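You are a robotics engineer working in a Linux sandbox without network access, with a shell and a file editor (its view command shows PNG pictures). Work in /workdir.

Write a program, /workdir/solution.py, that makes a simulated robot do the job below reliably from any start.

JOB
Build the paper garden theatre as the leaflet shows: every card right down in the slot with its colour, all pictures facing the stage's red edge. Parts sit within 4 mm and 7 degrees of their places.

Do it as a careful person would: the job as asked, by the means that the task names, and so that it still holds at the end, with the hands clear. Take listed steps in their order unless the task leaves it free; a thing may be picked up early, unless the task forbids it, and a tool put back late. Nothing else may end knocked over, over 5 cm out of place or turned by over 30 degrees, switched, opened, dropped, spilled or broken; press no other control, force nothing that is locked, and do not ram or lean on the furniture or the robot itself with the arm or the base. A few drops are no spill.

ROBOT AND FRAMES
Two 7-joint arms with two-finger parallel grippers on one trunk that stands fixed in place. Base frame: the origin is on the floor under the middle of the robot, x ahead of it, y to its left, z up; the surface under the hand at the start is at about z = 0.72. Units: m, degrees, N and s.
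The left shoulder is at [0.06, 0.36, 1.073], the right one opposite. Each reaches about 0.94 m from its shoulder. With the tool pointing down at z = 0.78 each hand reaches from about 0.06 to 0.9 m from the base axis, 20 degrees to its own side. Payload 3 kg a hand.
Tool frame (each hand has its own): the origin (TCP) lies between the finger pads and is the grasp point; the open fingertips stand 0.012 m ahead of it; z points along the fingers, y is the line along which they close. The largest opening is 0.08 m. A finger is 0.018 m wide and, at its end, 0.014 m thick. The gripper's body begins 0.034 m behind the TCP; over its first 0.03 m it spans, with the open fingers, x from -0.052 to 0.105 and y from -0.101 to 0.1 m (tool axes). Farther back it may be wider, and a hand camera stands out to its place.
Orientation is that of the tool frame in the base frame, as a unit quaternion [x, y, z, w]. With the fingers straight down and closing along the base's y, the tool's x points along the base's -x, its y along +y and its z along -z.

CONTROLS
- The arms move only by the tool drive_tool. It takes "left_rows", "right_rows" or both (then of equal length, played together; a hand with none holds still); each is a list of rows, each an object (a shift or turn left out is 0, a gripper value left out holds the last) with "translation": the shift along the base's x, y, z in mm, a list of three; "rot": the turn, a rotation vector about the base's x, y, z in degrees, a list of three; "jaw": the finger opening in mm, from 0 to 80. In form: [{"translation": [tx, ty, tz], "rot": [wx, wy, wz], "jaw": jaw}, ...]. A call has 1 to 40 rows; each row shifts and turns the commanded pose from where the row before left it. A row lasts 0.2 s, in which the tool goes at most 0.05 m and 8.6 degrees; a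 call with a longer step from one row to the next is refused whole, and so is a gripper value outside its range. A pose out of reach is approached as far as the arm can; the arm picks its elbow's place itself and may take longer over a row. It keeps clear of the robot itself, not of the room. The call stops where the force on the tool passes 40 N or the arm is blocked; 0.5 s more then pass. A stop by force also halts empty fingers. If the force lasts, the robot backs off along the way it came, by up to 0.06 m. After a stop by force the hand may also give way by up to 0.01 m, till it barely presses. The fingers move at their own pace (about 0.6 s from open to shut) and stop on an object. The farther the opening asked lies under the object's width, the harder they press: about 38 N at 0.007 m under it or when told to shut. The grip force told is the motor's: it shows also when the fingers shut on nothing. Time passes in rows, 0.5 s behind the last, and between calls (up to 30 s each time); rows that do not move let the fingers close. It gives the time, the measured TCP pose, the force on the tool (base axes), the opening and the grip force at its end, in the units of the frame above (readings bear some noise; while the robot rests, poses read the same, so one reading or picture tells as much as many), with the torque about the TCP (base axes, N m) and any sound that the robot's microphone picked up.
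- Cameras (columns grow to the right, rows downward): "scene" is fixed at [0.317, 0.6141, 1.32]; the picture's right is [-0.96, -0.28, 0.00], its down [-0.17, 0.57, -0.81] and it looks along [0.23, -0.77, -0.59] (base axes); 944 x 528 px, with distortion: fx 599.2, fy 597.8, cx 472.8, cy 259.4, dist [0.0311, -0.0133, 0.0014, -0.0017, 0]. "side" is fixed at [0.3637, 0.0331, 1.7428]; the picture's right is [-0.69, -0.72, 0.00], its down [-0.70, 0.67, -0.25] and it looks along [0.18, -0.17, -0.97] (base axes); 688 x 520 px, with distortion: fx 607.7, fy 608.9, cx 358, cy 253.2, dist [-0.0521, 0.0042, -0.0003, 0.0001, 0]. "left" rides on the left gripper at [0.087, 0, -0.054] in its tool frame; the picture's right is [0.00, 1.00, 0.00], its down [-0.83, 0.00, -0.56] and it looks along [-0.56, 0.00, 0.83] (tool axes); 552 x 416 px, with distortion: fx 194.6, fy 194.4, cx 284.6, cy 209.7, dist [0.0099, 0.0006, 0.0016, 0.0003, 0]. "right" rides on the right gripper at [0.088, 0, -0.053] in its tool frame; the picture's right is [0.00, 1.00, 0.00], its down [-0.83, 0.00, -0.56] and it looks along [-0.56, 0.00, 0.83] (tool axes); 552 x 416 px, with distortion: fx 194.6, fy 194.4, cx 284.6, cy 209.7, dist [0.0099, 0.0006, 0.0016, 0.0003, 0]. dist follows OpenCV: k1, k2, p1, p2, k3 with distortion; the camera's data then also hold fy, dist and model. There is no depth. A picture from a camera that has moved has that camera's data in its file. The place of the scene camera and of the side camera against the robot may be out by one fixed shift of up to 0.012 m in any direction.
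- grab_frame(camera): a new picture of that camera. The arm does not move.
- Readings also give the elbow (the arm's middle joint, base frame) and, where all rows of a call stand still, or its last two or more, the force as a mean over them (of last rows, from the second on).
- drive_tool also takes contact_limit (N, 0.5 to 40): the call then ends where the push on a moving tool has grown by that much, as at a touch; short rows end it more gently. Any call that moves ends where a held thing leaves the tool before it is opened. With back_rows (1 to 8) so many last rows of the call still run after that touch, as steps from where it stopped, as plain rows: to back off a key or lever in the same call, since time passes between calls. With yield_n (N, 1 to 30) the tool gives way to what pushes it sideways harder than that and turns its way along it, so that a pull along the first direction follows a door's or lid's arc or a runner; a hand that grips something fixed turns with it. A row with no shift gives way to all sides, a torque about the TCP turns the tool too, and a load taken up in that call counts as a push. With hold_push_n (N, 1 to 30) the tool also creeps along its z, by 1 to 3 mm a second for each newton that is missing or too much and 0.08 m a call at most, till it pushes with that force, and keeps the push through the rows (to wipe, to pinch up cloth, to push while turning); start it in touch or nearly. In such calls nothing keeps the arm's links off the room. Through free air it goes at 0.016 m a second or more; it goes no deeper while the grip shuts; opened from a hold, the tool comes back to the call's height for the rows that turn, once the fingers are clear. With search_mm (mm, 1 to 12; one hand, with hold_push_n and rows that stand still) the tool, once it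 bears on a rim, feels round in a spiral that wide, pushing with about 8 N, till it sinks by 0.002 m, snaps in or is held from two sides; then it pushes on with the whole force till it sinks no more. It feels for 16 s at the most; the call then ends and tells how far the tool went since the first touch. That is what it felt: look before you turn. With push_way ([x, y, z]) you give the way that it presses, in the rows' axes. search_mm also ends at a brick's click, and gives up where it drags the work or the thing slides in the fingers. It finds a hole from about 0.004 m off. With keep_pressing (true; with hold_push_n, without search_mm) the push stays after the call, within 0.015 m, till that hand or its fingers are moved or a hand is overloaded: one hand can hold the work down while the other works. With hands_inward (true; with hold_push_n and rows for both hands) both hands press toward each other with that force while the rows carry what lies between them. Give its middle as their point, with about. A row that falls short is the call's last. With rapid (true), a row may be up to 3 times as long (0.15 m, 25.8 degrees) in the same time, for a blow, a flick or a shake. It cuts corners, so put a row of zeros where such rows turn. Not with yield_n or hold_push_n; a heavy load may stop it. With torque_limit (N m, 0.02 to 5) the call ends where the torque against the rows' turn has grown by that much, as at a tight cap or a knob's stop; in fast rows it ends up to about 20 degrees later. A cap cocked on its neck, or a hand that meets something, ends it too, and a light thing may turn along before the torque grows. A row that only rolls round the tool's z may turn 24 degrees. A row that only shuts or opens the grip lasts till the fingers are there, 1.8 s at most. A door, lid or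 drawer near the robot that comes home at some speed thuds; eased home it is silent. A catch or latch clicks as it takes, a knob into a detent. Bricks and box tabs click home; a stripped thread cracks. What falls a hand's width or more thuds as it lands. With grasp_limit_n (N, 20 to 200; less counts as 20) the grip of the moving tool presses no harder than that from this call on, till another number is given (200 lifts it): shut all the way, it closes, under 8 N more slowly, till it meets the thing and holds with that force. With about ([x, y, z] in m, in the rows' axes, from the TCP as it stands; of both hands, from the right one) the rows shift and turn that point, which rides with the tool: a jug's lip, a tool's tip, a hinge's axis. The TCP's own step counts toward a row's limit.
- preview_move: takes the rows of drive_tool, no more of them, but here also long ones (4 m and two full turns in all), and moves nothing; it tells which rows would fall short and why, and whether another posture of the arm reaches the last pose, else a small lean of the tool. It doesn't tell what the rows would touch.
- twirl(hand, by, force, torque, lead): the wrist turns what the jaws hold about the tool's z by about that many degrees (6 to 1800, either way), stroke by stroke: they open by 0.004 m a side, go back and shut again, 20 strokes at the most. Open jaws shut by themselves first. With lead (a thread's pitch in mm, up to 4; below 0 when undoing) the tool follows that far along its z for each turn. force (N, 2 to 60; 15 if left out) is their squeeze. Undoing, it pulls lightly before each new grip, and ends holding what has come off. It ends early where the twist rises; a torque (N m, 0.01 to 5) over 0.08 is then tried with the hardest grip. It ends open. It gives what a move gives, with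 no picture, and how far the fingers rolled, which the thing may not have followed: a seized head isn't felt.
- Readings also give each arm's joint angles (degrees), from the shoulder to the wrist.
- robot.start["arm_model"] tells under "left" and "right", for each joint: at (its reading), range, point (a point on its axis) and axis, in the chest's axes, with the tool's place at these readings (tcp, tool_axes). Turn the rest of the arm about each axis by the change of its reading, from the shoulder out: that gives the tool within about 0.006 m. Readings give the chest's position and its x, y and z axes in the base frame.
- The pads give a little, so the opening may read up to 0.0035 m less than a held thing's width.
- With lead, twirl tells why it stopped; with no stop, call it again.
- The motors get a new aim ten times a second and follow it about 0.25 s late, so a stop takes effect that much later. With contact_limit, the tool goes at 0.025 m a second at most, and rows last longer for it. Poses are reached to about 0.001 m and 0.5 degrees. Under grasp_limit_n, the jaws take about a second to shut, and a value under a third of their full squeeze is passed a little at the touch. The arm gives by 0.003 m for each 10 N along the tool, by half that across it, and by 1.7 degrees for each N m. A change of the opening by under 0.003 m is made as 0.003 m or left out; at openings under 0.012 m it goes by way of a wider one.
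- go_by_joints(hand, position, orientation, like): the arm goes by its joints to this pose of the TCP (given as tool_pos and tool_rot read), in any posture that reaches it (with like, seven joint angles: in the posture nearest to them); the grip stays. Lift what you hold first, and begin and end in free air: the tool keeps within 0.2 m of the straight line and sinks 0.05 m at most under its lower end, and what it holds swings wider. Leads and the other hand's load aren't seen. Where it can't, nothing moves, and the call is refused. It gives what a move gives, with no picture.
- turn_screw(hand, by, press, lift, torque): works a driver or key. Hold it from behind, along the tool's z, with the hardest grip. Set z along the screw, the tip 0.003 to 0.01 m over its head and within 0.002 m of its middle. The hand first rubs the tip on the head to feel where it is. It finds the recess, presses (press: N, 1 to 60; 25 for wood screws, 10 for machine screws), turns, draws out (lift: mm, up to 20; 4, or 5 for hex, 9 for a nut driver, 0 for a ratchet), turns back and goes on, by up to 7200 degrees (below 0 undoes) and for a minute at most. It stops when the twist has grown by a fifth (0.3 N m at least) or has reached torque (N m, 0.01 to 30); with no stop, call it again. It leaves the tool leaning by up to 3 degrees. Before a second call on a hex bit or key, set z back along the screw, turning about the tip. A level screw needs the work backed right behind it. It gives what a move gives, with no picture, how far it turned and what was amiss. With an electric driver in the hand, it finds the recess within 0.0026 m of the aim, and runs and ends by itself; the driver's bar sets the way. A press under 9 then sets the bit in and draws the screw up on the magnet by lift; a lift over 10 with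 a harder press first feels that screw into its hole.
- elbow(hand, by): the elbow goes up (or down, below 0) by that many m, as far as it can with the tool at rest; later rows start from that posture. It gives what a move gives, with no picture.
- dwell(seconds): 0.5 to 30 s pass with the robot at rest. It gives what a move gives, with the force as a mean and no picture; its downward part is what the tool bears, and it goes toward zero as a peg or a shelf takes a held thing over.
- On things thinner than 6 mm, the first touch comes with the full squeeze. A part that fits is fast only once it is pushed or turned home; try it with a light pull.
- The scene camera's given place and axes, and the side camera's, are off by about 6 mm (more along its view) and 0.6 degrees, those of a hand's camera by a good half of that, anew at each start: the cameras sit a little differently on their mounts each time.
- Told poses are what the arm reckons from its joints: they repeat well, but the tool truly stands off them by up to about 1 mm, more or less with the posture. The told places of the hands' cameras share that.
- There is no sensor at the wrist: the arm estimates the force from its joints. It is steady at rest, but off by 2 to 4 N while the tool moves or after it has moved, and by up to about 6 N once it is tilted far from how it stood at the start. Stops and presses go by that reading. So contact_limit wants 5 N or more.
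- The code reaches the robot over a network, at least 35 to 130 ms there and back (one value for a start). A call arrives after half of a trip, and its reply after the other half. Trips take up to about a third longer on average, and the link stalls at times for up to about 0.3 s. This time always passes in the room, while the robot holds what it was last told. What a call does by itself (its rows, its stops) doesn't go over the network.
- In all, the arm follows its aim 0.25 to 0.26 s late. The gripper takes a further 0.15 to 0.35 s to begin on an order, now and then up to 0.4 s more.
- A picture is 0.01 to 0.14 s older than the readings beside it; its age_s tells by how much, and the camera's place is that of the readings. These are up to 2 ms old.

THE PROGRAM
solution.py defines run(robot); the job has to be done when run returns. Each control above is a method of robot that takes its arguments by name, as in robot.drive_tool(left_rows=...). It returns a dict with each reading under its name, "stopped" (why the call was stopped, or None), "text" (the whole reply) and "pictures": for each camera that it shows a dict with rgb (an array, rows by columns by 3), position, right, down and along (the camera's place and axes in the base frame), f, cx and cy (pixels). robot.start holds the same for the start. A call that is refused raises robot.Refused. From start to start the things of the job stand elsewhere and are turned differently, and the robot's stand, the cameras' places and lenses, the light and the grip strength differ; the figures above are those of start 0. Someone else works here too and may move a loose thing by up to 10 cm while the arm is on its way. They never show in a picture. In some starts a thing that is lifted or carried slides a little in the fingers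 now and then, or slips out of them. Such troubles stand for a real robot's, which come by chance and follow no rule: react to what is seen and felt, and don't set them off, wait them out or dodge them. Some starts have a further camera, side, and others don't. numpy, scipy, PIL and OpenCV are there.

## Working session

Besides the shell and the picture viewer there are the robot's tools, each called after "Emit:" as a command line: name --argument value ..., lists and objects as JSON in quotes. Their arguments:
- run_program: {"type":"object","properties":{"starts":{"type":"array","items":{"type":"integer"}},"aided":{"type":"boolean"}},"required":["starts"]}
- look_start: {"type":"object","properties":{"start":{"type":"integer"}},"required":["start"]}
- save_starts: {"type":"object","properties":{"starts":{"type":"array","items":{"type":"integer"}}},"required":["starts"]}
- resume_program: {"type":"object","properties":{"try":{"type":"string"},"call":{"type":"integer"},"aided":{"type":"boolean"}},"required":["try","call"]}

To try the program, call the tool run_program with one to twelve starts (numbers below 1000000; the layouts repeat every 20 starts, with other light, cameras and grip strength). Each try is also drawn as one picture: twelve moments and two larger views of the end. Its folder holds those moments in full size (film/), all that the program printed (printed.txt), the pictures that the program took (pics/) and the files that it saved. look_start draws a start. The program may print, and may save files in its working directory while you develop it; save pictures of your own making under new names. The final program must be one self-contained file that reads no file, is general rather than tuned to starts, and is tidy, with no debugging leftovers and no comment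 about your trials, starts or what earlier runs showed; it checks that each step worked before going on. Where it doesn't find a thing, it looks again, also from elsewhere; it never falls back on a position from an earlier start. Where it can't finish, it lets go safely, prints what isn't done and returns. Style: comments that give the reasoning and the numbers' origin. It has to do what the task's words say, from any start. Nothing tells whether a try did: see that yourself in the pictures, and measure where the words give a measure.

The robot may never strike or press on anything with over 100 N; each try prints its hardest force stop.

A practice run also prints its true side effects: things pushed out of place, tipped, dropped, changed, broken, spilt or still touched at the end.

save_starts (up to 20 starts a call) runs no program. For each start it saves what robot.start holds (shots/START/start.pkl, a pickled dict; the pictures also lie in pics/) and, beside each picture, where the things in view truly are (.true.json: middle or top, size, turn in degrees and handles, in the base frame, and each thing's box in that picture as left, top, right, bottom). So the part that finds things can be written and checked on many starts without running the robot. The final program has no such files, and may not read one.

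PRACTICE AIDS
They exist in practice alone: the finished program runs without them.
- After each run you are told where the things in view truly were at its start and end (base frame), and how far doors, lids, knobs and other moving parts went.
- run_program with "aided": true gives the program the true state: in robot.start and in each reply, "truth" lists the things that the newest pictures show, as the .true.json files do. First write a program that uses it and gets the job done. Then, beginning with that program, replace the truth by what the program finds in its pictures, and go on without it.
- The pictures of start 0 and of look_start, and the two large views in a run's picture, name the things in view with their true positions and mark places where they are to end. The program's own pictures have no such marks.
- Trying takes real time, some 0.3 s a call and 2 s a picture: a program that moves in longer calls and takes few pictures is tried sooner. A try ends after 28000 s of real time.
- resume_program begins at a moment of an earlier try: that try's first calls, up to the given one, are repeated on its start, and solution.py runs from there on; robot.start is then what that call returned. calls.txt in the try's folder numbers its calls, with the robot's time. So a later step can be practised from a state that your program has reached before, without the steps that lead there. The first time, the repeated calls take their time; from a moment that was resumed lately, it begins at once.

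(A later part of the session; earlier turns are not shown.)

Emit:
run_program --starts '[120,125,129,131]' --aided true

```text
start 120: the program ran to its end; ended at 1587 s after 894 calls; force stops 0; side effects: pt scene3 is still touched; picture: runs/024_start120/film.png
truly, at the start (base frame, m): card rose middle [0.465, -0.26, 0.756], turned -90.0 degrees; card tulip middle [0.465, -0.328, 0.757], turned -90.0 degrees; card daisy middle [0.465, -0.396, 0.757], turned -90.0 degrees; card lupin middle [0.465, -0.464, 0.758], turned -90.0 degrees; card toadstool middle [0.54, -0.26, 0.75], turned -90.0 degrees; card bird middle [0.54, -0.328, 0.753], turned -90.0 degrees; card butterfly middle [0.54, -0.396, 0.756], turned -90.0 degrees; card watering can middle [0.54, -0.464, 0.747], turned -90.0 degrees; card clipped tree middle [0.615, -0.26, 0.758], turned -90.0 degrees; card gate middle [0.615, -0.328, 0.749], turned -90.0 degrees; card backdrop middle [0.692, 0.08, 0.782], turned -90.0 degrees; card arch middle [0.518, 0.08, 0.782], turned -90.0 degrees; card arch middle [0.634, 0.08, 0.782], turned -90.0 degrees; card arch middle [0.46, 0.08, 0.782], turned -90.0 degrees; card arch middle [0.576, 0.08, 0.782], turned -90.0 degrees; card comb middle [0.58, 0.195, 0.742], turned 0.0 degrees
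truly, at the end (base frame, m): card rose middle [0.565, -0.162, 0.76], turned -90.0 degrees; card tulip middle [0.595, -0.157, 0.761], turned -90.0 degrees; card daisy middle [0.595, -0.085, 0.761], turned -90.0 degrees; card lupin middle [0.625, -0.094, 0.762], turned -90.0 degrees; card toadstool middle [0.532, -0.076, 0.754], turned -90.0 degrees; card bird middle [0.655, -0.137, 0.757], turned -90.0 degrees; card butterfly middle [0.625, -0.147, 0.76], turned -90.0 degrees; card watering can middle [0.532, -0.171, 0.751], turned -90.0 degrees; card clipped tree middle [0.655, -0.105, 0.762], turned -90.0 degrees; card gate middle [0.565, -0.121, 0.753], turned -90.0 degrees; card backdrop middle [0.67, -0.121, 0.786], turned -90.0 degrees; card arch middle [0.64, -0.121, 0.786], turned -90.0 degrees; card arch middle [0.612, -0.121, 0.787], turned -90.0 degrees; card arch middle [0.509, -0.036, 0.87], turned -170.0 degrees; card arch middle [0.618, -0.038, 0.799], turned 163.0 degrees; card comb middle [0.58, 0.195, 0.742], turned 0.0 degrees
the butterfly slipped out of the right hand; looking again
the lupin slipped out of the right hand; looking again
the backdrop slipped out of the right hand; looking again
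the green arch slipped out of the right hand; looking again
the purple arch slipped out of the right hand; looking again
the fingers met something on their way to the purple arch; looking again
the left hand has no free way; looking again
the left hand has no free way; looking again
the left hand has no free way; looking again
the right hand has no free way
the left hand has no free way
Not done: purple arch, pink arch, right comb, left comb, sign

start 125: the program ran to its end; ended at 4933 s after 2567 calls; force stops 0; side effects: none; picture: runs/024_start125/film.png
truly, at the start (base frame, m): card rose middle [0.515, -0.26, 0.756], turned -90.0 degrees; card tulip middle [0.515, -0.328, 0.757], turned -90.0 degrees; card daisy middle [0.515, -0.396, 0.757], turned -90.0 degrees; card lupin middle [0.515, -0.464, 0.758], turned -90.0 degrees; card toadstool middle [0.59, -0.26, 0.75], turned -90.0 degrees; card bird middle [0.59, -0.328, 0.753], turned -90.0 degrees; card butterfly middle [0.59, -0.396, 0.756], turned -90.0 degrees; card watering can middle [0.59, -0.464, 0.747], turned -90.0 degrees; card clipped tree middle [0.665, -0.26, 0.758], turned -90.0 degrees; card gate middle [0.665, -0.328, 0.749], turned -90.0 degrees; card backdrop middle [0.742, 0.08, 0.782], turned -90.0 degrees; card arch middle [0.568, 0.08, 0.782], turned -90.0 degrees; card arch middle [0.684, 0.08, 0.782], turned -90.0 degrees; card arch middle [0.51, 0.08, 0.782], turned -90.0 degrees; card arch middle [0.626, 0.08, 0.782], turned -90.0 degrees; card comb middle [0.63, 0.195, 0.742], turned 0.0 degrees
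truly, at the end (base frame, m): card rose middle [0.599, -0.172, 0.76], turned -91.0 degrees; card tulip middle [0.597, -0.295, 0.727], turned -64.0 degrees; card daisy middle [0.63, -0.095, 0.761], turned -91.0 degrees; card lupin middle [0.66, -0.104, 0.762], turned -90.0 degrees; card toadstool middle [0.606, -0.258, 0.729], turned 177.0 degrees; card bird middle [0.689, -0.149, 0.757], turned -91.0 degrees; card butterfly middle [0.659, -0.158, 0.76], turned -91.0 degrees; card watering can middle [0.566, -0.181, 0.751], turned -91.0 degrees; card clipped tree middle [0.69, -0.116, 0.762], turned -91.0 degrees; card gate middle [0.6, -0.131, 0.753], turned -90.0 degrees; card backdrop middle [0.705, -0.132, 0.786], turned -90.0 degrees; card arch middle [0.495, -0.13, 0.782], turned 89.0 degrees; card arch middle [0.67, 0.069, 0.782], turned -91.0 degrees; card arch middle [0.496, 0.071, 0.782], turned -91.0 degrees; card arch middle [0.612, 0.07, 0.782], turned -91.0 degrees; card comb middle [0.618, 0.184, 0.742], turned -1.0 degrees
the bird slipped out of the right hand; looking again
the tulip slipped out of the right hand; looking again
the tulip is not to be found; looking again
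the tulip is not to be found; looking again
the grip on the tulip is 6.3 mm wide, not 3.0; looking again
the grip on the tulip is 5.9 mm wide, not 3.0; looking again
the daisy slipped out of the right hand; looking again
the grip on the daisy is 0.0 mm wide, not 27.7; looking again
the toadstool slipped out of the left hand; looking again
the tulip is not where it was; looking again
the grip on the tulip is 12.3 mm wide, not 27.2; looking again
the grip on the tulip is 0.0 mm wide, not 27.1; looking again
the tulip is not where it was; looking again
the grip on the tulip is 0.0 mm wide, not 24.9; looking again
the grip on the tulip is 0.0 mm wide, not 24.2; looking again
the grip on the tulip is 0.0 mm wide, not 24.9; looking again
the gate slipped out of the right hand; looking again
the green arch slipped out of the right hand; looking again
the green arch doesn't go into its slot; looking again
the green arch doesn't go into its slot; looking again
the green arch doesn't go into its slot; looking again
the green arch doesn't go into its slot; looking again
the green arch doesn't go into its slot; looking again
the green arch doesn't go into its slot; looking again
Not done: tulip, toadstool, green arch, yellow arch, purple arch, pink arch, right comb, left comb, sign

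start 129: the program ran to its end; ended at 2319 s after 1322 calls; force stops 0; side effects: none; picture: runs/024_start129/film.png
truly, at the start (base frame, m): card rose middle [0.515, -0.36, 0.756], turned -90.0 degrees; card tulip middle [0.515, -0.428, 0.757], turned -90.0 degrees; card daisy middle [0.515, -0.496, 0.757], turned -90.0 degrees; card lupin middle [0.515, -0.564, 0.758], turned -90.0 degrees; card toadstool middle [0.59, -0.36, 0.75], turned -90.0 degrees; card bird middle [0.59, -0.428, 0.753], turned -90.0 degrees; card butterfly middle [0.59, -0.496, 0.756], turned -90.0 degrees; card watering can middle [0.59, -0.564, 0.747], turned -90.0 degrees; card clipped tree middle [0.665, -0.36, 0.758], turned -90.0 degrees; card gate middle [0.665, -0.428, 0.749], turned -90.0 degrees; card backdrop middle [0.742, -0.02, 0.782], turned -90.0 degrees; card arch middle [0.568, -0.02, 0.782], turned -90.0 degrees; card arch middle [0.684, -0.02, 0.782], turned -90.0 degrees; card arch middle [0.51, -0.02, 0.782], turned -90.0 degrees; card arch middle [0.626, -0.02, 0.782], turned -90.0 degrees; card comb middle [0.63, 0.095, 0.742], turned 0.0 degrees
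truly, at the end (base frame, m): card rose middle [0.615, -0.262, 0.76], turned -90.0 degrees; card tulip middle [0.644, -0.257, 0.761], turned -90.0 degrees; card daisy middle [0.645, -0.184, 0.761], turned -90.0 degrees; card lupin middle [0.675, -0.194, 0.762], turned -90.0 degrees; card toadstool middle [0.582, -0.175, 0.754], turned -90.0 degrees; card bird middle [0.704, -0.238, 0.757], turned -90.0 degrees; card butterfly middle [0.674, -0.247, 0.76], turned -90.0 degrees; card watering can middle [0.581, -0.27, 0.751], turned -90.0 degrees; card clipped tree middle [0.705, -0.205, 0.762], turned -90.0 degrees; card gate middle [0.615, -0.22, 0.753], turned -91.0 degrees; card backdrop middle [0.72, -0.221, 0.786], turned -90.0 degrees; card arch middle [0.69, -0.221, 0.786], turned -90.0 degrees; card arch middle [0.66, -0.221, 0.786], turned -90.0 degrees; card arch middle [0.63, -0.22, 0.786], turned -90.0 degrees; card arch middle [0.599, -0.22, 0.786], turned -90.0 degrees; card comb middle [0.632, 0.068, 0.727], turned -1.0 degrees
the daisy slipped out of the right hand; looking again
the rose slipped out of the right hand; looking again
the gate slipped out of the right hand; looking again
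the backdrop slipped out of the right hand; looking again
the green arch slipped out of the right hand; looking again
the right comb slipped out of the right hand; looking again
the grip on the right comb is 0.0 mm wide, not 31.0; looking again
there is no way to get the right comb from where it is into its slot; looking again
there is no way to get the right comb from where it is into its slot; looking again
there is no way to get the right comb from where it is into its slot; looking again
the left comb slipped out of the right hand; looking again
the sign slipped out of the right hand; looking again
the sign is 13.9 mm and 22.6 degrees off; looking again
the sign doesn't go into its slot; looking again
the sign is 14.6 mm and 24.8 degrees off; looking again
the sign is 15.6 mm and 9.8 degrees off; looking again
the grip on the sign is 0.0 mm wide, not 3.0; looking again
the grip on the sign is 0.0 mm wide, not 3.0; looking again
Not done: right comb, sign

start 131: the program ran to its end; ended at 3459 s after 1767 calls; force stops 1, the hardest at 47 N; side effects: none; picture: runs/024_start131/film.png
truly, at the start (base frame, m): card rose middle [0.465, -0.16, 0.756], turned -90.0 degrees; card tulip middle [0.465, -0.228, 0.757], turned -90.0 degrees; card daisy middle [0.465, -0.296, 0.757], turned -90.0 degrees; card lupin middle [0.465, -0.364, 0.758], turned -90.0 degrees; card toadstool middle [0.54, -0.16, 0.75], turned -90.0 degrees; card bird middle [0.54, -0.228, 0.753], turned -90.0 degrees; card butterfly middle [0.54, -0.296, 0.756], turned -90.0 degrees; card watering can middle [0.54, -0.364, 0.747], turned -90.0 degrees; card clipped tree middle [0.615, -0.16, 0.758], turned -90.0 degrees; card gate middle [0.615, -0.228, 0.749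], turned -90.0 degrees; card backdrop middle [0.692, 0.18, 0.782], turned -90.0 degrees; card arch middle [0.518, 0.18, 0.782], turned -90.0 degrees; card arch middle [0.634, 0.18, 0.782], turned -90.0 degrees; card arch middle [0.46, 0.18, 0.782], turned -90.0 degrees; card arch middle [0.576, 0.18, 0.782], turned -90.0 degrees; card comb middle [0.58, 0.295, 0.742], turned 0.0 degrees
truly, at the end (base frame, m): card rose middle [0.632, -0.025, 0.76], turned -81.0 degrees; card tulip middle [0.661, -0.015, 0.761], turned -81.0 degrees; card daisy middle [0.57, -0.271, 0.757], turned -81.0 degrees; card lupin middle [0.581, -0.338, 0.758], turned -81.0 degrees; card toadstool middle [0.586, 0.056, 0.754], turned -81.0 degrees; card bird middle [0.717, 0.014, 0.757], turned -81.0 degrees; card butterfly middle [0.653, -0.211, 0.734], turned 163.0 degrees; card watering can middle [0.601, -0.039, 0.751], turned -81.0 degrees; card clipped tree middle [0.712, 0.046, 0.762], turned -81.0 degrees; card gate middle [0.725, -0.206, 0.735], turned -166.0 degrees; card backdrop middle [0.729, 0.032, 0.786], turned -81.0 degrees; card arch middle [0.7, 0.028, 0.786], turned -81.0 degrees; card arch middle [0.67, 0.023, 0.786], turned -81.0 degrees; card arch middle [0.641, 0.018, 0.786], turned -81.0 degrees; card arch middle [0.611, 0.013, 0.786], turned -81.0 degrees; card comb middle [0.679, -0.033, 0.839], turned 9.0 degrees
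the butterfly slipped out of the right hand; looking again
the right hand met something on its way; looking again
the grip on the butterfly is 0.0 mm wide, not 32.3; looking again
there is no way to get the butterfly from where it is into its slot; looking again
there is no way to get the butterfly from where it is into its slot; looking again
the lupin is not where it was; looking again
the lupin is not where it was; looking again
there is no way to get the lupin from where it is into its slot; looking again
there is no way to get the lupin from where it is into its slot; looking again
there is no way to get the lupin from where it is into its slot; looking again
the tulip slipped out of the right hand; looking again
there is no way to get the butterfly from where it is into its slot; looking again
there is no way to get the daisy from where it is into its slot; looking again
there is no way to get the daisy from where it is into its slot; looking again
there is no way to get the daisy from where it is into its slot; looking again
there is no way to get the daisy from where it is into its slot; looking again
the toadstool slipped out of the right hand; looking again
the right hand met something on its way; looking again
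the rose slipped out of the right hand; looking again
the gate is not where it was; looking again
the right hand met something on its way; looking again
there is no way to get the gate from where it is into its slot; looking again
there is no way to get the gate from where it is into its slot; looking again
there is no way to get the gate from where it is into its slot; looking again
the green arch slipped out of the left hand; looking again
the pink arch slipped out of the left hand; looking again
the left comb slipped out of the left hand; looking again
there is no way to get the sign from where it is into its slot; looking again
there is no way to get the sign from where it is into its slot; looking again
there is no way to get the sign from where it is into its slot; looking again
there is no way to get the sign from where it is into its slot; looking again
Not done: butterfly, lupin, daisy, gate, sign
```

```bash
cd /workdir && cat dev/dig.py dev/h.py && python3 dev/dig.py 024 120 | tail -60
```

```text
import re,sys,glob
run=int(sys.argv[1])
for d in ([f'/workdir/runs/{run:03d}_start{s}' for s in sys.argv[2:]] or sorted(glob.glob(f'/workdir/runs/{run:03d}_*'))):
    print('==',d[-10:]); cur=[]; bad=False
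    for l in open(d+'/log.txt'):
        m=re.match(r'\[(\d+) \d+s \d+r\]\s+(.*)',l)
        if not m: print(l.rstrip()[:150]); continue
        c,t=m[1],m[2]
        if t.startswith('route'):
            hs=re.findall(r'(left|right)\(.*?w(\d+)',t); cur.append('R'+'>'.join(h[0]+w for h,w in hs))
        elif t.startswith('measure'):
            q=re.match(r'measure (\d+) .*?(NONE|\]) e.*err \[(.*?)\].*tilt (\d+)',t)
            if q:
                e=max(abs(float(x)) for x in q[3].split())
                if q[2]=='NONE' or e>2.5: cur.append(f"m{q[1]}{'N' if q[2]=='NONE' else ''}:{e:.0f}")
                elif q[4]!='0' and not any(x==f't{q[4]}' for x in cur): cur.append(f't{q[4]}')
        elif t.startswith(('TROUBLE','PRINT')):
            t=re.sub(r'TROUBLE |PRINT |the | from where.*|; looking again| on their way.*','',t); cur.append(f'@{c}<{t}>'); bad=True
        elif t.startswith('INJECT'): cur.append('INJ')
        elif t.startswith('UNWIND'): cur.append(f'@{c}UNW'+t.split()[2][0]); bad=True
        elif t.startswith('took'): cur.append('took')
        elif t.startswith('sink'): cur.append('s'+t.split()[1].split('.')[0])
        elif t.startswith('STOP') and 'changed by' not in t: cur.append(f'@{c}STOP:'+('block' if 'blocked' in t else 'slip' if 'left the' in t else 'force' if 'passed' in t else t[30:70])); bad=True
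        elif t.startswith('register') and 'False' in t: cur.append('noreg')
        elif t.startswith(('HOME','GIVEUP','CLEAR','PARKED')):
            if bad or len(cur)>5: print(' ',t,':',re.sub(r'<[a-z ]+ slipped out of \w+ hand>','<slip>',' '.join(cur))[:420])
            cur=[]; bad=False
        elif t.startswith('END'): print(' ',t,' '.join(cur)[:200])
import sys,pickle,time,os,glob
for f in sorted(glob.glob('/workdir/src/[a-z]_*.py')): exec(compile(open(f).read(),f,'exec'))
np.set_printoptions(precision=2,suppress=True,linewidth=200)
def save(name,rgb): cv2.imwrite(f'/workdir/v/{name}.png',np.clip(rgb,0,255).astype(np.uint8)[...,::-1])
def L(run,s,n): return pickle.load(open(f'/workdir/runs/{run:03d}_start{s}/{n}.pkl','rb'))
OFF={0:(0,0),1:(150,100),13:(150,100),2:(100,-100),3:(150,-50),4:(50,50),10:(50,50),5:(50,0),19:(50,0),6:(50,-50),7:(-50,0),8:(-50,-50),16:(-50,-50),9:(50,-100),11:(0,100),12:(0,100),14:(-50,100),15:(0,-100),17:(0,50),18:(150,50)}
def true_stage(s): o=OFF[s%20]; return shift(610+o[0],-120+o[1],743)
HOME={'bird':(-70,-208),'tree':(5,-140),'butterfly':(-70,-276),'lupin':(-145,-344),'tulip':(-145,-208),'daisy':(-145,-276),'watering can':(-70,-344),'toadstool':(-70,-140),'rose':(-145,-140),'gate':(5,-208),'backdrop':(82,200),'green arch':(-92,200),'yellow arch':(24,200),'purple arch':(-150,200),'pink arch':(-34,200),'right comb':(-30,315),'left comb':(-30,360),'sign':(75,-290)}
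def home(n,S): return S@shift(*HOME[n],-17)@(turn(z=90) if 'comb' in n else np.eye(4))@UPRIGHT
def V(run,s,n,h,M=None,things=()):
    p=L(run,s,n); hp=p[h+'_hand']; T=pose(1000*np.array(hp[0]),Rotation.from_quat(hp[1]).as_matrix())
    v=View(p,T); v.jaw=hp[2]*1000
    if M is not None: v.pose=v.anchor@M[0]; v.white=M[1]
    return v.cover(gripper(T,v.jaw)[:-1]+list(things))
_VI=View.__init__
def _vi(s,picture,tool):
    _VI(s,picture,tool); s.picture=picture
View.__init__=_vi
def _rgb(s):
    p=s.picture; f,cx,cy=p['f'],p['cx'],p['cy']
    maps=cv2.initUndistortRectifyMap(np.array([[f,0,cx],[0,p.get('fy',f),cy],[0,0,1]]),np.array(p['dist'],float),None,np.array([[2*f,0,2*cx],[0,2*f,2*cy],[0,0,1]]),s.size.tolist(),cv2.CV_32FC1)
    return cv2.remap(np.ascontiguousarray(p['rgb']),*maps,cv2.INTER_CUBIC)
View.rgb=property(_rgb)
def overlay(v,things,col=(0,255,255),gain=1.0,im=None):
    if im is None: im=np.clip(v.rgb*gain,0,255).astype(np.uint8)
    for t in things:
        for r in t.shape.rings:
            c=place(inverse(v.pose)@t.pose,np.c_[r,np.full(len(r),t.shape.faces[1])])
            if c[:,2].min()>10: cv2.polylines(im,[np.int32(8*(c[:,:2]/c[:,2:]*v.f+v.centre))],True,col,1,cv2.LINE_AA,shift=3)
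    return im

import glob as _g
def load(run,s,n):
    """A Builder and the views of dump n."""
    d=f'/workdir/runs/{run:03d}_start{s}/'; D=pickle.load(open(_g.glob(d+f'm{n:03d}_*.pkl')[0],'rb'))
    class R: start=pickle.load(open('/workdir/shots/0/start.pkl','rb'))
    B=Builder(R); B.room.set_stage(D['stage'])
    for p in B.room.parts: p.pose=D['parts'][p.name]
    for half,w in D['holders']: B.room.fittings.append(Thing('holder',(Block(-half,half,0,HOLDER,-8,8) if np.ndim(half)==0 else Block(half[0],half[2],half[1],half[3],-8,8)),where=w))
    for p in B.room.parts: p.holder=Slot(*D['homes'][p.name]) if D.get('homes',{}).get(p.name) else Slot(inverse(D['stage'])@home(p.name,D['stage']),HOLDER)
    views=[]
    for q,w in zip(D['views'],D['poses']):
        v=View(dict(q['cam'],rgb=cv2.imread(d+f"p{q['n']:03d}.png")[...,::-1]),q['tool']); v.pose=w; v.white=q['white']; v.fixed=gripper(q['tool'],q['jaw'])[:-1]+gripper(*q['other']); v.n=q['n']; views.append(v)
    part=next((p for p in B.room.parts if p.name==D.get('part')),None)
    return B,views,part,D
def crops(views,things,centre,half=200,gain=1.3):
    out=[]
    for v in views:
        c=place(inverse(v.pose),centre); px=np.int32(np.clip(c[:2]/c[2]*v.f+v.centre,half,v.size-half))
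        out.append(overlay(v,things,gain=gain)[px[1]-half:px[1]+half,px[0]-half:px[0]+half])
    return np.hstack(out)
== 4_start120
  HOME butterfly None : Rr3 Rr3 took INJ @212<slip> Rr3 took s0
  HOME lupin None : Rr3 took INJ @286<slip> Rr3 took s0
  HOME watering can None : Rr3 @425UNWT took s1 @460UNWT
  HOME gate None : Rr3 @537UNWT Rr3 took s2
  HOME backdrop None : Rr3 took INJ @591<slip> m81N:115 m84N:23 m85N:166 m86N:178 Rr3 took s1
  HOME green arch None : Rr3 took INJ @716<slip> Rr3 took s1
  GIVEUP purple arch : Rr3 took INJ @824<slip> @852UNWT t71 Rl20>r3 took m117:31 m118:31 @894<fingers met something> Rl20>r3>l3 @894<left hand has no free way> Rl20>r3>l3 @894<left hand has no free way> Rl20>r3>l3 @894<left hand has no free way>
  END 585 MB 380 cpu @894<right hand has no free way> @894<left hand has no free way> @894<Not done: purple arch, pink arch, right comb, left comb, sign>
```

View /workdir/runs/024_start120/film.png

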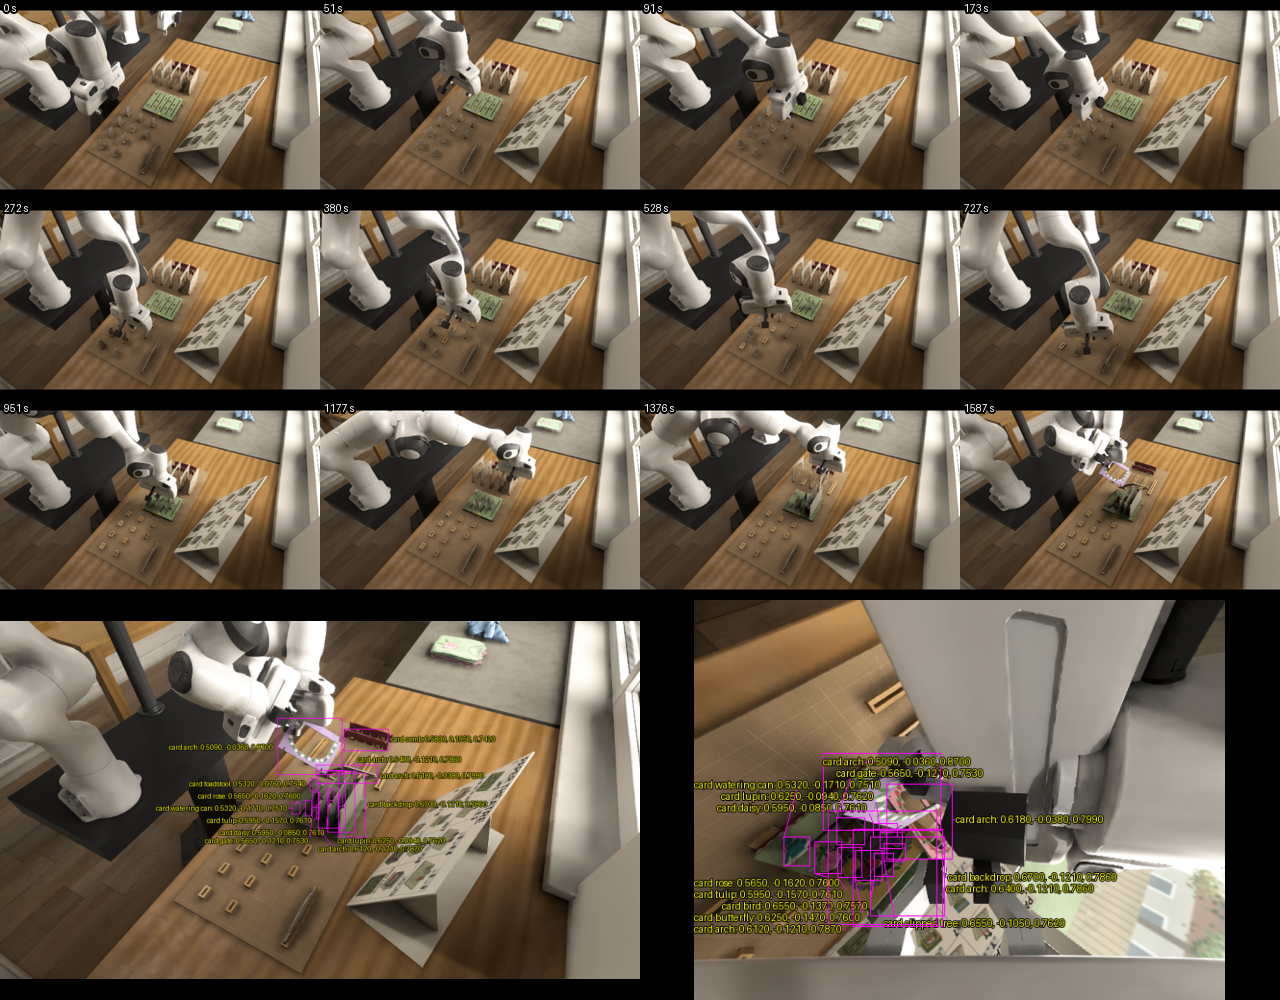

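```bash
cd /workdir && python3 dev/dig.py 024 125 129 131 | cut -c1-450; cat dev/wrap.py | head -120
```

```text
== 4_start125
  HOME bird None : Rr3 took INJ @152<slip> m14N:37 m15N:38 m16N:65 m17N:61 Rr3 took s0
  GIVEUP tulip : Rr3 took INJ @358<slip> m46N:106 m47N:107 m48N:84 m49N:105 m51N:83 m52N:100 m53N:88 m54N:93 m56N:61 m57N:116 m58N:117 m59N:81 m61N:99 m62N:106 m63N:83 @530UNWT m65N:166 m66N:174 m67N:167 m68N:173 @573UNWT m71N:203 m72N:202 @629UNWT m75N:488 m76N:493 m77N:484 m78N:493 m80N:558 m81N:560 m82N:560 m83N:557 @700<tulip is not to be found> @716UNWT @738UNWT @753UNWT m86N:130 @765UNWT @777UNWT m87N:158 @789UNWT @801UNWT m88N
  CLEAR daisy rose : Rr3 took INJ @1291<slip> t85 Rl28>r3>l3 @1334<grip on daisy is 0.0 mm wide, not 27.7> Rl28>r3>l3 t90 Rr16>l3
  HOME daisy None : Rr16>l3 t90 took t31 took s0
  CLEAR toadstool rose : Rl32>r3>l3 @1479UNWT t2 took @1502STOP:slip @1502<slip> m178:16 m179N:7 m180N:110 m181N:5 Rr31>l3>r3
  GIVEUP toadstool : Rr3 @1593UNWT m189N:17 @1596<tulip is not where it was> m192N:1 m193N:12 m194N:14 m195N:28 m197N:2 m198N:14 m199N:15 m200N:18 t108 m204N:14 m205N:11 Rl27>r3 @1722<grip on tulip is 12.3 mm wide, not 27.2> Rl27>r3 Rl27>r3 @1750<grip on tulip is 0.0 mm wide, not 27.1> Rl27>r3 m216N:22 @1764<tulip is not where it was> t90 Rr25>l3>r3 @1809<grip on tulip is 0.0 mm wide, not 24.9> Rr24>l3>r3 @1835<grip on tulip is 0.0 mm wi
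  HOME gate None : Rr3 took INJ @1914<slip> m243:51 m244N:51 m245N:42 Rr3 took s1
  GIVEUP green arch : Rr3 Rr3 took INJ @2033<slip> t10 m264:3 m265N:11 Rl3>r3 Rl3>r3 took t70 took s11 @2143<green arch doesn't go into its slot> t135 Rr3 s11 s11 s11 s11 s11 s11 s11 @2208<green arch doesn't go into its slot> t136 Rr3 s11 s11 s11 s10 s11 s11 s11 @2276<green arch doesn't go into its slot> Rr3 s11 s11 s11 s11 s11 s11 s11 @2346<green arch doesn't go into its slot> Rr3>l3>r3 took took s11 s11 s11 s11 s11 s11 s10 @2472<green a
  END 652 MB 1346 cpu s-0 @2567<Not done: tulip, toadstool, green arch, yellow arch, purple arch, pink arch, right comb, left comb, sign>
== 4_start129
  HOME daisy None : Rr3 took INJ @306<slip> m43N:116 m44N:194 m45N:163 Rr3 took s-0
  HOME rose None : Rr3 took INJ @451<slip> t108 Rr16>l3 Rr16>l3 took t33 took s0
  HOME gate None : Rr3 took INJ @550<slip> Rr3 took s1
  HOME backdrop None : Rr3 Rr3 took INJ @625<slip> m93:3 m95N:61 m96N:61 Rr3 took s0
  HOME green arch None : Rr3 Rr3 took INJ @718<slip> t3 m109N:4 m110N:134 m111N:3 Rr3 took s1
  HOME purple arch None : Rr3 Rr3 took s1 @859UNWT
  GIVEUP right comb : Rr3 Rr3 took INJ @911<slip> t118 Rl31>r3 @955<grip on right comb is 0.0 mm wide, not 31.0> Rl31>r3 t90 @967<there is no way to get right comb> @972<there is no way to get right comb> @978<there is no way to get right comb>
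  HOME left comb None : Rr3 m154:72 Rr3 m156:71 took INJ @1008<slip> m159:46 Rr3 m161:46 m162:46 took s6 s4 s0 m164:232
  GIVEUP sign : Rr3 took INJ @1094<slip> Rr3 took s0 @1171<sign is 13.9 mm and 22.6 degrees off> Rr3 Rr3 took s7 @1200<sign doesn't go into its slot> noreg Rr3 s0 @1243<sign is 14.6 mm and 24.8 degrees off> Rr3 Rr3 took s1 @1277<sign is 15.6 mm and 9.8 degrees off> Rr3 Rr3 @1296<grip on sign is 0.0 mm wide, not 3.0> Rr3 Rr3 @1315<grip on sign is 0.0 mm wide, not 3.0>
  END 600 MB 528 cpu @1322<Not done: right comb, sign>
== 4_start131
  HOME bird None : @184UNWT Rr3 @194UNWT Rr3 took s1
  GIVEUP butterfly : Rr3 Rr3 took INJ @274<slip> t84 Rr32>l3>r3 @304STOP:force @305<right hand met something on its way> Rr32>l3>r3 t85 @326<grip on butterfly is 0.0 mm wide, not 32.3> @330<there is no way to get butterfly> @334<there is no way to get butterfly>
  GIVEUP lupin : Rr3 m41N:74 @345<lupin is not where it was> Rr3 m46N:73 @374<lupin is not where it was> m49N:118 m50N:96 m51N:101 m52N:39 m54N:133 m55N:136 m56N:137 m57N:67 m59:133 @464<there is no way to get lupin> @468<there is no way to get lupin> @472<there is no way to get lupin>
  HOME tulip None : Rr3 Rr3 took INJ @494<slip> Rr3 took s1
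  GIVEUP daisy : @571<there is no way to get butterfly> @575<there is no way to get daisy> @579<there is no way to get daisy> @583<there is no way to get daisy> @587<there is no way to get daisy>
  HOME toadstool None : Rr3 took INJ @640<slip> m101N:124 m102N:124 m103N:125 m104N:124 @695<right hand met something on its way> m109N:138 m110N:137 m111N:137 m112N:139 m114N:99 m115N:104 m116N:102 m117N:101 m120N:2 m122N:14 Rr3 Rr3 took s1
  HOME rose None : Rr3 took INJ @859<slip> m134N:137 Rr3 took s1
  GIVEUP gate : Rl3 m142N:530 @926<gate is not where it was> m145N:674 m146N:676 m147N:646 m148N:492 m150N:511 m151N:504 m152N:544 m153N:555 m155N:442 m156N:480 m157N:374 m158N:285 m160N:685 m161N:681 m162:701 m163N:678 m165N:258 m166N:240 m167N:246 m168N:249 m170N:303 m171:315 m172N:293 m173N:249 @1246UNWT m176N:146 m177N:204 m178:228 m180N:195 m181N:207 m182N:190 m183N:186 @1322<right hand met something on its way> m188:390 m189:3
  HOME green arch None : Rl3 Rl3 took INJ @1443<slip> Rl3 took s2
  HOME pink arch None : Rl3 took INJ @1581<slip> Rl3 took s0 t1
  HOME left comb None : Rl3 m243:407 Rl3 m245:407 took INJ @1689<slip> m248:352 Rl3 m250:352 m251:352 took s2 m253:109
  GIVEUP sign : @1749<there is no way to get sign> @1753<there is no way to get sign> @1758<there is no way to get sign> @1763<there is no way to get sign>
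  END 685 MB 1142 cpu @1767<Not done: butterfly, lupin, daisy, gate, sign>


# ===== development wrapper =====
import pickle, time, traceback
np.set_printoptions(precision=1, suppress=True, linewidth=220)
LOG = open('log.txt', 'w'); JLOG = open('joints.txt', 'w'); T0 = time.time(); G = {'n': 0, 'truth': [], 'clock': 0, 'calls': 0, 'pics': 0}
def P(*a): print(f"[{G['calls']} {G['clock']:.0f}s {time.time()-T0:.0f}r]", *a, file=LOG, flush=True)
_print = print
def print(*a, **k):
    if k: return _print(*a, **k)
    P('PRINT', *a); _print(*a)
class Spy:
    def __init__(s, r): s.r = r; s.start = r.start; s.Refused = r.Refused
    def __getattr__(s, n):
        def call(**k):
            if n == 'drive_tool': inject(s, k)
            r = getattr(s.r, n)(**k); G['calls'] += 1; G['clock'] = r.get('clock', G['clock'])
            if r.get('truth'): G['truth'] = r['truth']
            if r.get('stopped') or r.get('sound'):
                h = 'left' if 'left_rows' in k else 'right'
                P('STOP', h, (r['stopped'] or '')[:95], r.get('sound'), np.array(r[h+'_tool_pos'])*1000, r[h+'_wrist_force'], r[h+'_grip_width'])
            if n in ('drive_tool', 'elbow'):
                for h in ('left', 'right'):
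                    if h+'_rows' in k or k.get('hand') == h: _print(G['calls'], n[0], h[0], *np.round(1000*np.array(r[h+'_tool_pos'])), *r[h+'_tool_rot'], *r[h+'_joint angles'], *r[h+'_wrist_force'], file=JLOG, flush=True)
            G['last'] = r; G.setdefault('joints', {}).update({h: r[h+'_joint angles'] for h in ('left', 'right') if h+'_joint angles' in r})
            return r
        return call
def inject(spy, k): pass
def truth_of(part, near):
    key = part.name.split()[-1].replace('sign', 'pedi')
    T = [t for t in G['truth'] if key in t['name']]
    if not T: return ''
    t = min(T, key=lambda t: norm(1000*np.array(t['centre'])-near))
    return f"err {near-1000*np.array(t['centre'])} true yaw {t['yaw']} tilt {t['tilt']} z {t['foot_top_z']}"
def around(cls, name, after):
    f = getattr(cls, name)
    def g(self, *a, **k):
        out = f(self, *a, **k); after(self, out, *a, **k); return out
    setattr(cls, name, g)
def dump(self, tag, views, **more):
    G['n'] += 1
    pickle.dump(dict(views=[v.dev for v in views], poses=[v.pose for v in views], stage=self.room.stage.pose,
        parts={p.name: p.pose for p in self.room.parts}, homes={p.name: p.holder and tuple(p.holder) for p in self.room.parts}, holders=[(np.r_[f.shape.low, f.shape.high], f.pose) for f in self.room.fittings[1:]], truth=G['truth'], **more), open(f"m{G['n']:03d}_{tag}.pkl", 'wb'))
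    return G['n']
def a_view(self, v):
    p = dict(G['last']['pictures'][self.name]); G['pics'] += 1
    cv2.imwrite(f"p{G['pics']:03d}.png", p.pop('rgb')[..., ::-1])
    v.dev = dict(n=G['pics'], cam=p, hand=self.name, tool=self.tool, jaw=self.jaw, white=self.white, other=(self.other.tool, self.other.jaw))
around(Hand, 'view', a_view)
def a_measure(self, out, part, views, guess):
    w = guess if out is None else out
    e, c, vis = rate(part.shape, w[None], views); n = dump(self, 'measure', views, part=part.name, guess=guess, out=out)
    P('  measure', n, part.name, 'NONE' if out is None else six_of(inverse(guess) @ out), f'e{e[0]:.2f} c{c[0]:.2f} v{vis[0]:.2f}', [round(float(merit(part.shape, w[None], [v])[0]), 2) for v in views], truth_of(part, place(w, part.shape.middle)))
around(Crew, 'measure', a_measure)
_register = Crew.register
def a_register(self, views, reach=36):
    s = self.room.stage; before = s.pose; ok = False
    try: _register(self, views, reach); ok = True
    finally:
        n = dump(self, 'register', views)
        P('  register', n, ok, np.round(six_of(s.pose), 2).tolist(), np.round(six_of(inverse(before) @ s.pose), 1).tolist(), f'e{rate(s.shape, s.pose[None], views)[0][0]:.2f}')
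Crew.register = a_register
_spot = Room.spot_fallen
def a_spot(self, part, centre, views):
    poses, merits = _spot(self, part, centre, views)
    class Me: room = self
    n = dump(Me, 'spot', views, part=part.name, centre=centre, last=part.last, guess=poses[0])
    P('  spot', n, part.name, np.round(merits[:5], 2).tolist(), truth_of(part, place(poses[0], part.shape.middle)))
    return poses, merits
Room.spot_fallen = a_spot
around(Crew, 'find_stage', lambda self, out: P('stage', six_of(self.room.stage.pose)))
around(Crew, 'calibrate', lambda self, out, hand, views: P('calib', dump(self, 'calib', views), hand.name, len(views), np.round(six_of(inverse(views[0].told_mount) @ hand.mount), 2).tolist(), np.round(six_of(self.room.stage.pose), 2).tolist(), np.round(hand.white, 2).tolist()))
around(Crew, 'find_standing', lambda self, out, group, views: P('standing', dump(self, 'standing', views), len(views), [(p.name[:5], None if p.pose is None else (inverse(self.room.stage.pose) @ p.pose)[:2, 3].round().tolist()) for p in group]))
_route = Builder.route
def a_route(self, part, slot):
    t = time.process_time(); hand = self.holder_of(part)
    n = dump(self, 'route', [], part=part.name, slot=tuple(slot), held=hand and (hand.name, hand.grip, hand.width), tools=[h.tool for h in self.hands])
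    try: r = _route(self, part, slot)
    except Trouble: P('noroute', n, part.name); raise
    P('route', part.name, ' > '.join(f"{h.hand.name}({h.grip[0,3]:.0f},{h.grip[1,3]:.0f}) z{h.grip[:3,2]} w{h.width:.0f} t{h.tip:.0f}" for h in r.holds), f'T{r.tip:.0f}', n, 'blockers', [b.name for b in r.blockers], f'{time.process_time()-t:.0f}cpu')
    return r
Builder.route = a_route
around(Builder, 'take', lambda self, out, part, hold, views: P('  took', part.name, f'jaw {hold.hand.jaw:.1f}', six_of(inverse(hold.grip) @ hold.hand.grip), G['last'][hold.hand.name+'_joint angles'], truth_of(part, place(part.pose, part.shape.middle))))
_lift = Builder.lift
def a_lift(self, hand, idle):
    try: _lift(self, hand, idle)
    finally: P('  lift', idle, hand.force)
Builder.lift = a_lift
around(Builder, 'sink', lambda self, out, hand, aim, heights: P('  sink', f'{out:.1f}', (hand.tool-aim)[:2, 3], G['last'][hand.name+'_wrist_force'], truth_of(hand.part, place(hand.part.pose, hand.part.shape.middle))))
around(Builder, 'bring', lambda self, out, part, slot: P('CLEAR' if out else 'HOME' if slot is part.seat else 'PARKED', part.name, out and out[0].name))
_order = Hand.order
def a_order(self, control, **k):
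    before = self.elbow
    out = _order(self, control, **k)
    if 'by' in k: P('  elbow', self.name, before, self.elbow, G['last'][self.name+'_joint angles'])
    return out
Hand.order = a_order
around(Crew, 'unwind', lambda self, out, hand: P('UNWIND', hand.name, out, hand.joints))
_travel = Crew.travel
def a_travel(self, hand, goal):
    start = hand.tool
    try: _travel(self, hand, goal)
    except Trouble as t:
        if 'slipped' not in str(t):
            P('  TRAVEL', t, six_of(start), six_of(goal), six_of(hand.tool), G['joints'].get(hand.name), hand.force, (G['last'].get('text') or '')[:300].replace('\n', ' '))
            dump(self, 'travel', [], hand=hand.name, start=start, goal=goal, tools=[h.tool for h in self.hands], jaws=[h.jaw for h in self.hands], held=hand.part and hand.part.name, grip=hand.grip, lasts={p.name: p.last for p in self.room.parts})
        raise
Crew.travel = a_travel
_run = run
def run(robot):
    try: _run(Spy(robot))
    except Exception:
        P(traceback.format_exc()); _print(traceback.format_exc()[-600:])
    import resource; P('END', resource.getrusage(0).ru_maxrss // 1024, 'MB', round(time.process_time()), 'cpu')
```

```bash
cd /workdir && grep -n "" runs/024_start120/log.txt | tail -32 | cut -c1-260
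```

```text
240:[894 1587s 1864r] PRINT the left hand has no free way; looking again
241:[894 1587s 1865r]   TRAVEL the right hand has no free way [472.9 -82.6 973.8  30.1 151.9  69. ] [ 694.4 -176.2  936.2   -0.  -160.    -0. ] [472.9 -82.6 973.8  30.1 151.9  69. ] [16.4, -6.1, 16.5, 147.1, 101.7, 26.2, -36.4] [0.4 2.1 1.4] clock: 1586.9 left
242:[894 1587s 1866r]   TRAVEL the right hand has no free way [472.9 -82.6 973.8  30.1 151.9  69. ] [ 694.   -95.   999.9  -41.5 -155.1   -7.3] [472.9 -82.6 973.8  30.1 151.9  69. ] [16.4, -6.1, 16.5, 147.1, 101.7, 26.2, -36.4] [0.4 2.1 1.4] clock: 1586.9 left
243:[894 1587s 1867r]   TRAVEL the right hand has no free way [472.9 -82.6 973.8  30.1 151.9  69. ] [ 657.6 -191.   936.2 -116.4 -116.4  -20.5] [472.9 -82.6 973.8  30.1 151.9  69. ] [16.4, -6.1, 16.5, 147.1, 101.7, 26.2, -36.4] [0.4 2.1 1.4] clock: 1586.9 left
244:[894 1587s 1868r]   TRAVEL the right hand has no free way [472.9 -82.6 973.8  30.1 151.9  69. ] [ 717.3 -111.9  914.2  -81.  -140.4  -14.3] [472.9 -82.6 973.8  30.1 151.9  69. ] [16.4, -6.1, 16.5, 147.1, 101.7, 26.2, -36.4] [0.4 2.1 1.4] clock: 1586.9 left
245:[894 1587s 1869r]   TRAVEL the right hand has no free way [472.9 -82.6 973.8  30.1 151.9  69. ] [ 693.2 -119.1 1111.9   90.   155.9   -0. ] [472.9 -82.6 973.8  30.1 151.9  69. ] [16.4, -6.1, 16.5, 147.1, 101.7, 26.2, -36.4] [0.4 2.1 1.4] clock: 1586.9 left
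246:[894 1587s 1870r]   TRAVEL the right hand has no free way [472.9 -82.6 973.8  30.1 151.9  69. ] [ 705.3 -243.  1084.9  -41.5 -155.1   -7.3] [472.9 -82.6 973.8  30.1 151.9  69. ] [16.4, -6.1, 16.5, 147.1, 101.7, 26.2, -36.4] [0.4 2.1 1.4] clock: 1586.9 left
247:[894 1587s 1875r] route purple arch left(33,99) z[-0.1 -0.3 -0.9] w20 t0 > right(0,7) z[0. 1. 0.] w3 t0 > left(0,109) z[ 0. -1.  0.] w3 t0 T0 133 blockers [] 4cpu
248:[894 1587s 1876r]   TRAVEL the left hand has no free way [453.8 -44.1 902.2 113.3 113.7 -25.5] [506.  -41.9 915.7 108.5 -54.3  84.6] [453.8 -44.1 902.2 113.3 113.7 -25.5] [-0.6, 18.6, 44.9, 135.1, 21.6, 15.9, -69.0] [-3.  -1.1  0.1] clock: 1586.9 left_tool
249:[894 1587s 1876r] PRINT the left hand has no free way; looking again
250:[894 1587s 1877r]   TRAVEL the right hand has no free way [472.9 -82.6 973.8  30.1 151.9  69. ] [ 694.4 -176.2  936.2   -0.  -160.    -0. ] [472.9 -82.6 973.8  30.1 151.9  69. ] [16.4, -6.1, 16.5, 147.1, 101.7, 26.2, -36.4] [0.4 2.1 1.4] clock: 1586.9 left
251:[894 1587s 1877r]   TRAVEL the right hand has no free way [472.9 -82.6 973.8  30.1 151.9  69. ] [ 694.   -95.   999.9  -41.5 -155.1   -7.3] [472.9 -82.6 973.8  30.1 151.9  69. ] [16.4, -6.1, 16.5, 147.1, 101.7, 26.2, -36.4] [0.4 2.1 1.4] clock: 1586.9 left
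252:[894 1587s 1879r]   TRAVEL the right hand has no free way [472.9 -82.6 973.8  30.1 151.9  69. ] [ 657.6 -191.   936.2 -116.4 -116.4  -20.5] [472.9 -82.6 973.8  30.1 151.9  69. ] [16.4, -6.1, 16.5, 147.1, 101.7, 26.2, -36.4] [0.4 2.1 1.4] clock: 1586.9 left
253:[894 1587s 1880r]   TRAVEL the right hand has no free way [472.9 -82.6 973.8  30.1 151.9  69. ] [ 717.3 -111.9  914.2  -81.  -140.4  -14.3] [472.9 -82.6 973.8  30.1 151.9  69. ] [16.4, -6.1, 16.5, 147.1, 101.7, 26.2, -36.4] [0.4 2.1 1.4] clock: 1586.9 left
254:[894 1587s 1881r]   TRAVEL the right hand has no free way [472.9 -82.6 973.8  30.1 151.9  69. ] [ 693.2 -119.1 1111.9   90.   155.9   -0. ] [472.9 -82.6 973.8  30.1 151.9  69. ] [16.4, -6.1, 16.5, 147.1, 101.7, 26.2, -36.4] [0.4 2.1 1.4] clock: 1586.9 left
255:[894 1587s 1881r]   TRAVEL the right hand has no free way [472.9 -82.6 973.8  30.1 151.9  69. ] [ 705.3 -243.  1084.9  -41.5 -155.1   -7.3] [472.9 -82.6 973.8  30.1 151.9  69. ] [16.4, -6.1, 16.5, 147.1, 101.7, 26.2, -36.4] [0.4 2.1 1.4] clock: 1586.9 left
256:[894 1587s 1885r] route purple arch left(33,99) z[-0.1 -0.3 -0.9] w20 t0 > right(0,7) z[0. 1. 0.] w3 t0 > left(0,109) z[ 0. -1.  0.] w3 t0 T0 141 blockers [] 4cpu
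257:[894 1587s 1886r]   TRAVEL the left hand has no free way [453.8 -44.1 902.2 113.3 113.7 -25.5] [506.  -41.9 915.7 108.5 -54.3  84.6] [453.8 -44.1 902.2 113.3 113.7 -25.5] [-0.6, 18.6, 44.9, 135.1, 21.6, 15.9, -69.0] [-3.  -1.1  0.1] clock: 1586.9 left_tool
258:[894 1587s 1886r] PRINT the left hand has no free way; looking again
259:[894 1587s 1887r]   TRAVEL the right hand has no free way [472.9 -82.6 973.8  30.1 151.9  69. ] [ 694.4 -176.2  936.2   -0.  -160.    -0. ] [472.9 -82.6 973.8  30.1 151.9  69. ] [16.4, -6.1, 16.5, 147.1, 101.7, 26.2, -36.4] [0.4 2.1 1.4] clock: 1586.9 left
260:[894 1587s 1888r]   TRAVEL the right hand has no free way [472.9 -82.6 973.8  30.1 151.9  69. ] [ 694.   -95.   999.9  -41.5 -155.1   -7.3] [472.9 -82.6 973.8  30.1 151.9  69. ] [16.4, -6.1, 16.5, 147.1, 101.7, 26.2, -36.4] [0.4 2.1 1.4] clock: 1586.9 left
261:[894 1587s 1889r]   TRAVEL the right hand has no free way [472.9 -82.6 973.8  30.1 151.9  69. ] [ 657.6 -191.   936.2 -116.4 -116.4  -20.5] [472.9 -82.6 973.8  30.1 151.9  69. ] [16.4, -6.1, 16.5, 147.1, 101.7, 26.2, -36.4] [0.4 2.1 1.4] clock: 1586.9 left
262:[894 1587s 1890r]   TRAVEL the right hand has no free way [472.9 -82.6 973.8  30.1 151.9  69. ] [ 717.3 -111.9  914.2  -81.  -140.4  -14.3] [472.9 -82.6 973.8  30.1 151.9  69. ] [16.4, -6.1, 16.5, 147.1, 101.7, 26.2, -36.4] [0.4 2.1 1.4] clock: 1586.9 left
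263:[894 1587s 1891r]   TRAVEL the right hand has no free way [472.9 -82.6 973.8  30.1 151.9  69. ] [ 693.2 -119.1 1111.9   90.   155.9   -0. ] [472.9 -82.6 973.8  30.1 151.9  69. ] [16.4, -6.1, 16.5, 147.1, 101.7, 26.2, -36.4] [0.4 2.1 1.4] clock: 1586.9 left
264:[894 1587s 1892r]   TRAVEL the right hand has no free way [472.9 -82.6 973.8  30.1 151.9  69. ] [ 705.3 -243.  1084.9  -41.5 -155.1   -7.3] [472.9 -82.6 973.8  30.1 151.9  69. ] [16.4, -6.1, 16.5, 147.1, 101.7, 26.2, -36.4] [0.4 2.1 1.4] clock: 1586.9 left
265:[894 1587s 1892r] GIVEUP purple arch
266:[894 1587s 1893r]   TRAVEL the right hand has no free way [472.9 -82.6 973.8  30.1 151.9  69. ] [ 420. -450. 1070.    0.  180.    0.] [472.9 -82.6 973.8  30.1 151.9  69. ] [16.4, -6.1, 16.5, 147.1, 101.7, 26.2, -36.4] [0.4 2.1 1.4] clock: 1586.9 left_tool_
267:[894 1587s 1893r] PRINT the right hand has no free way
268:[894 1587s 1894r]   TRAVEL the left hand has no free way [453.8 -44.1 902.2 113.3 113.7 -25.5] [ 420.  450. 1070.    0.  180.    0.] [453.8 -44.1 902.2 113.3 113.7 -25.5] [-0.6, 18.6, 44.9, 135.1, 21.6, 15.9, -69.0] [-3.  -1.1  0.1] clock: 1586.9 left_tool
269:[894 1587s 1894r] PRINT the left hand has no free way
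270:[894 1587s 1894r] PRINT Not done: purple arch, pink arch, right comb, left comb, sign
271:[894 1587s 1894r] END 585 MB 380 cpu
```

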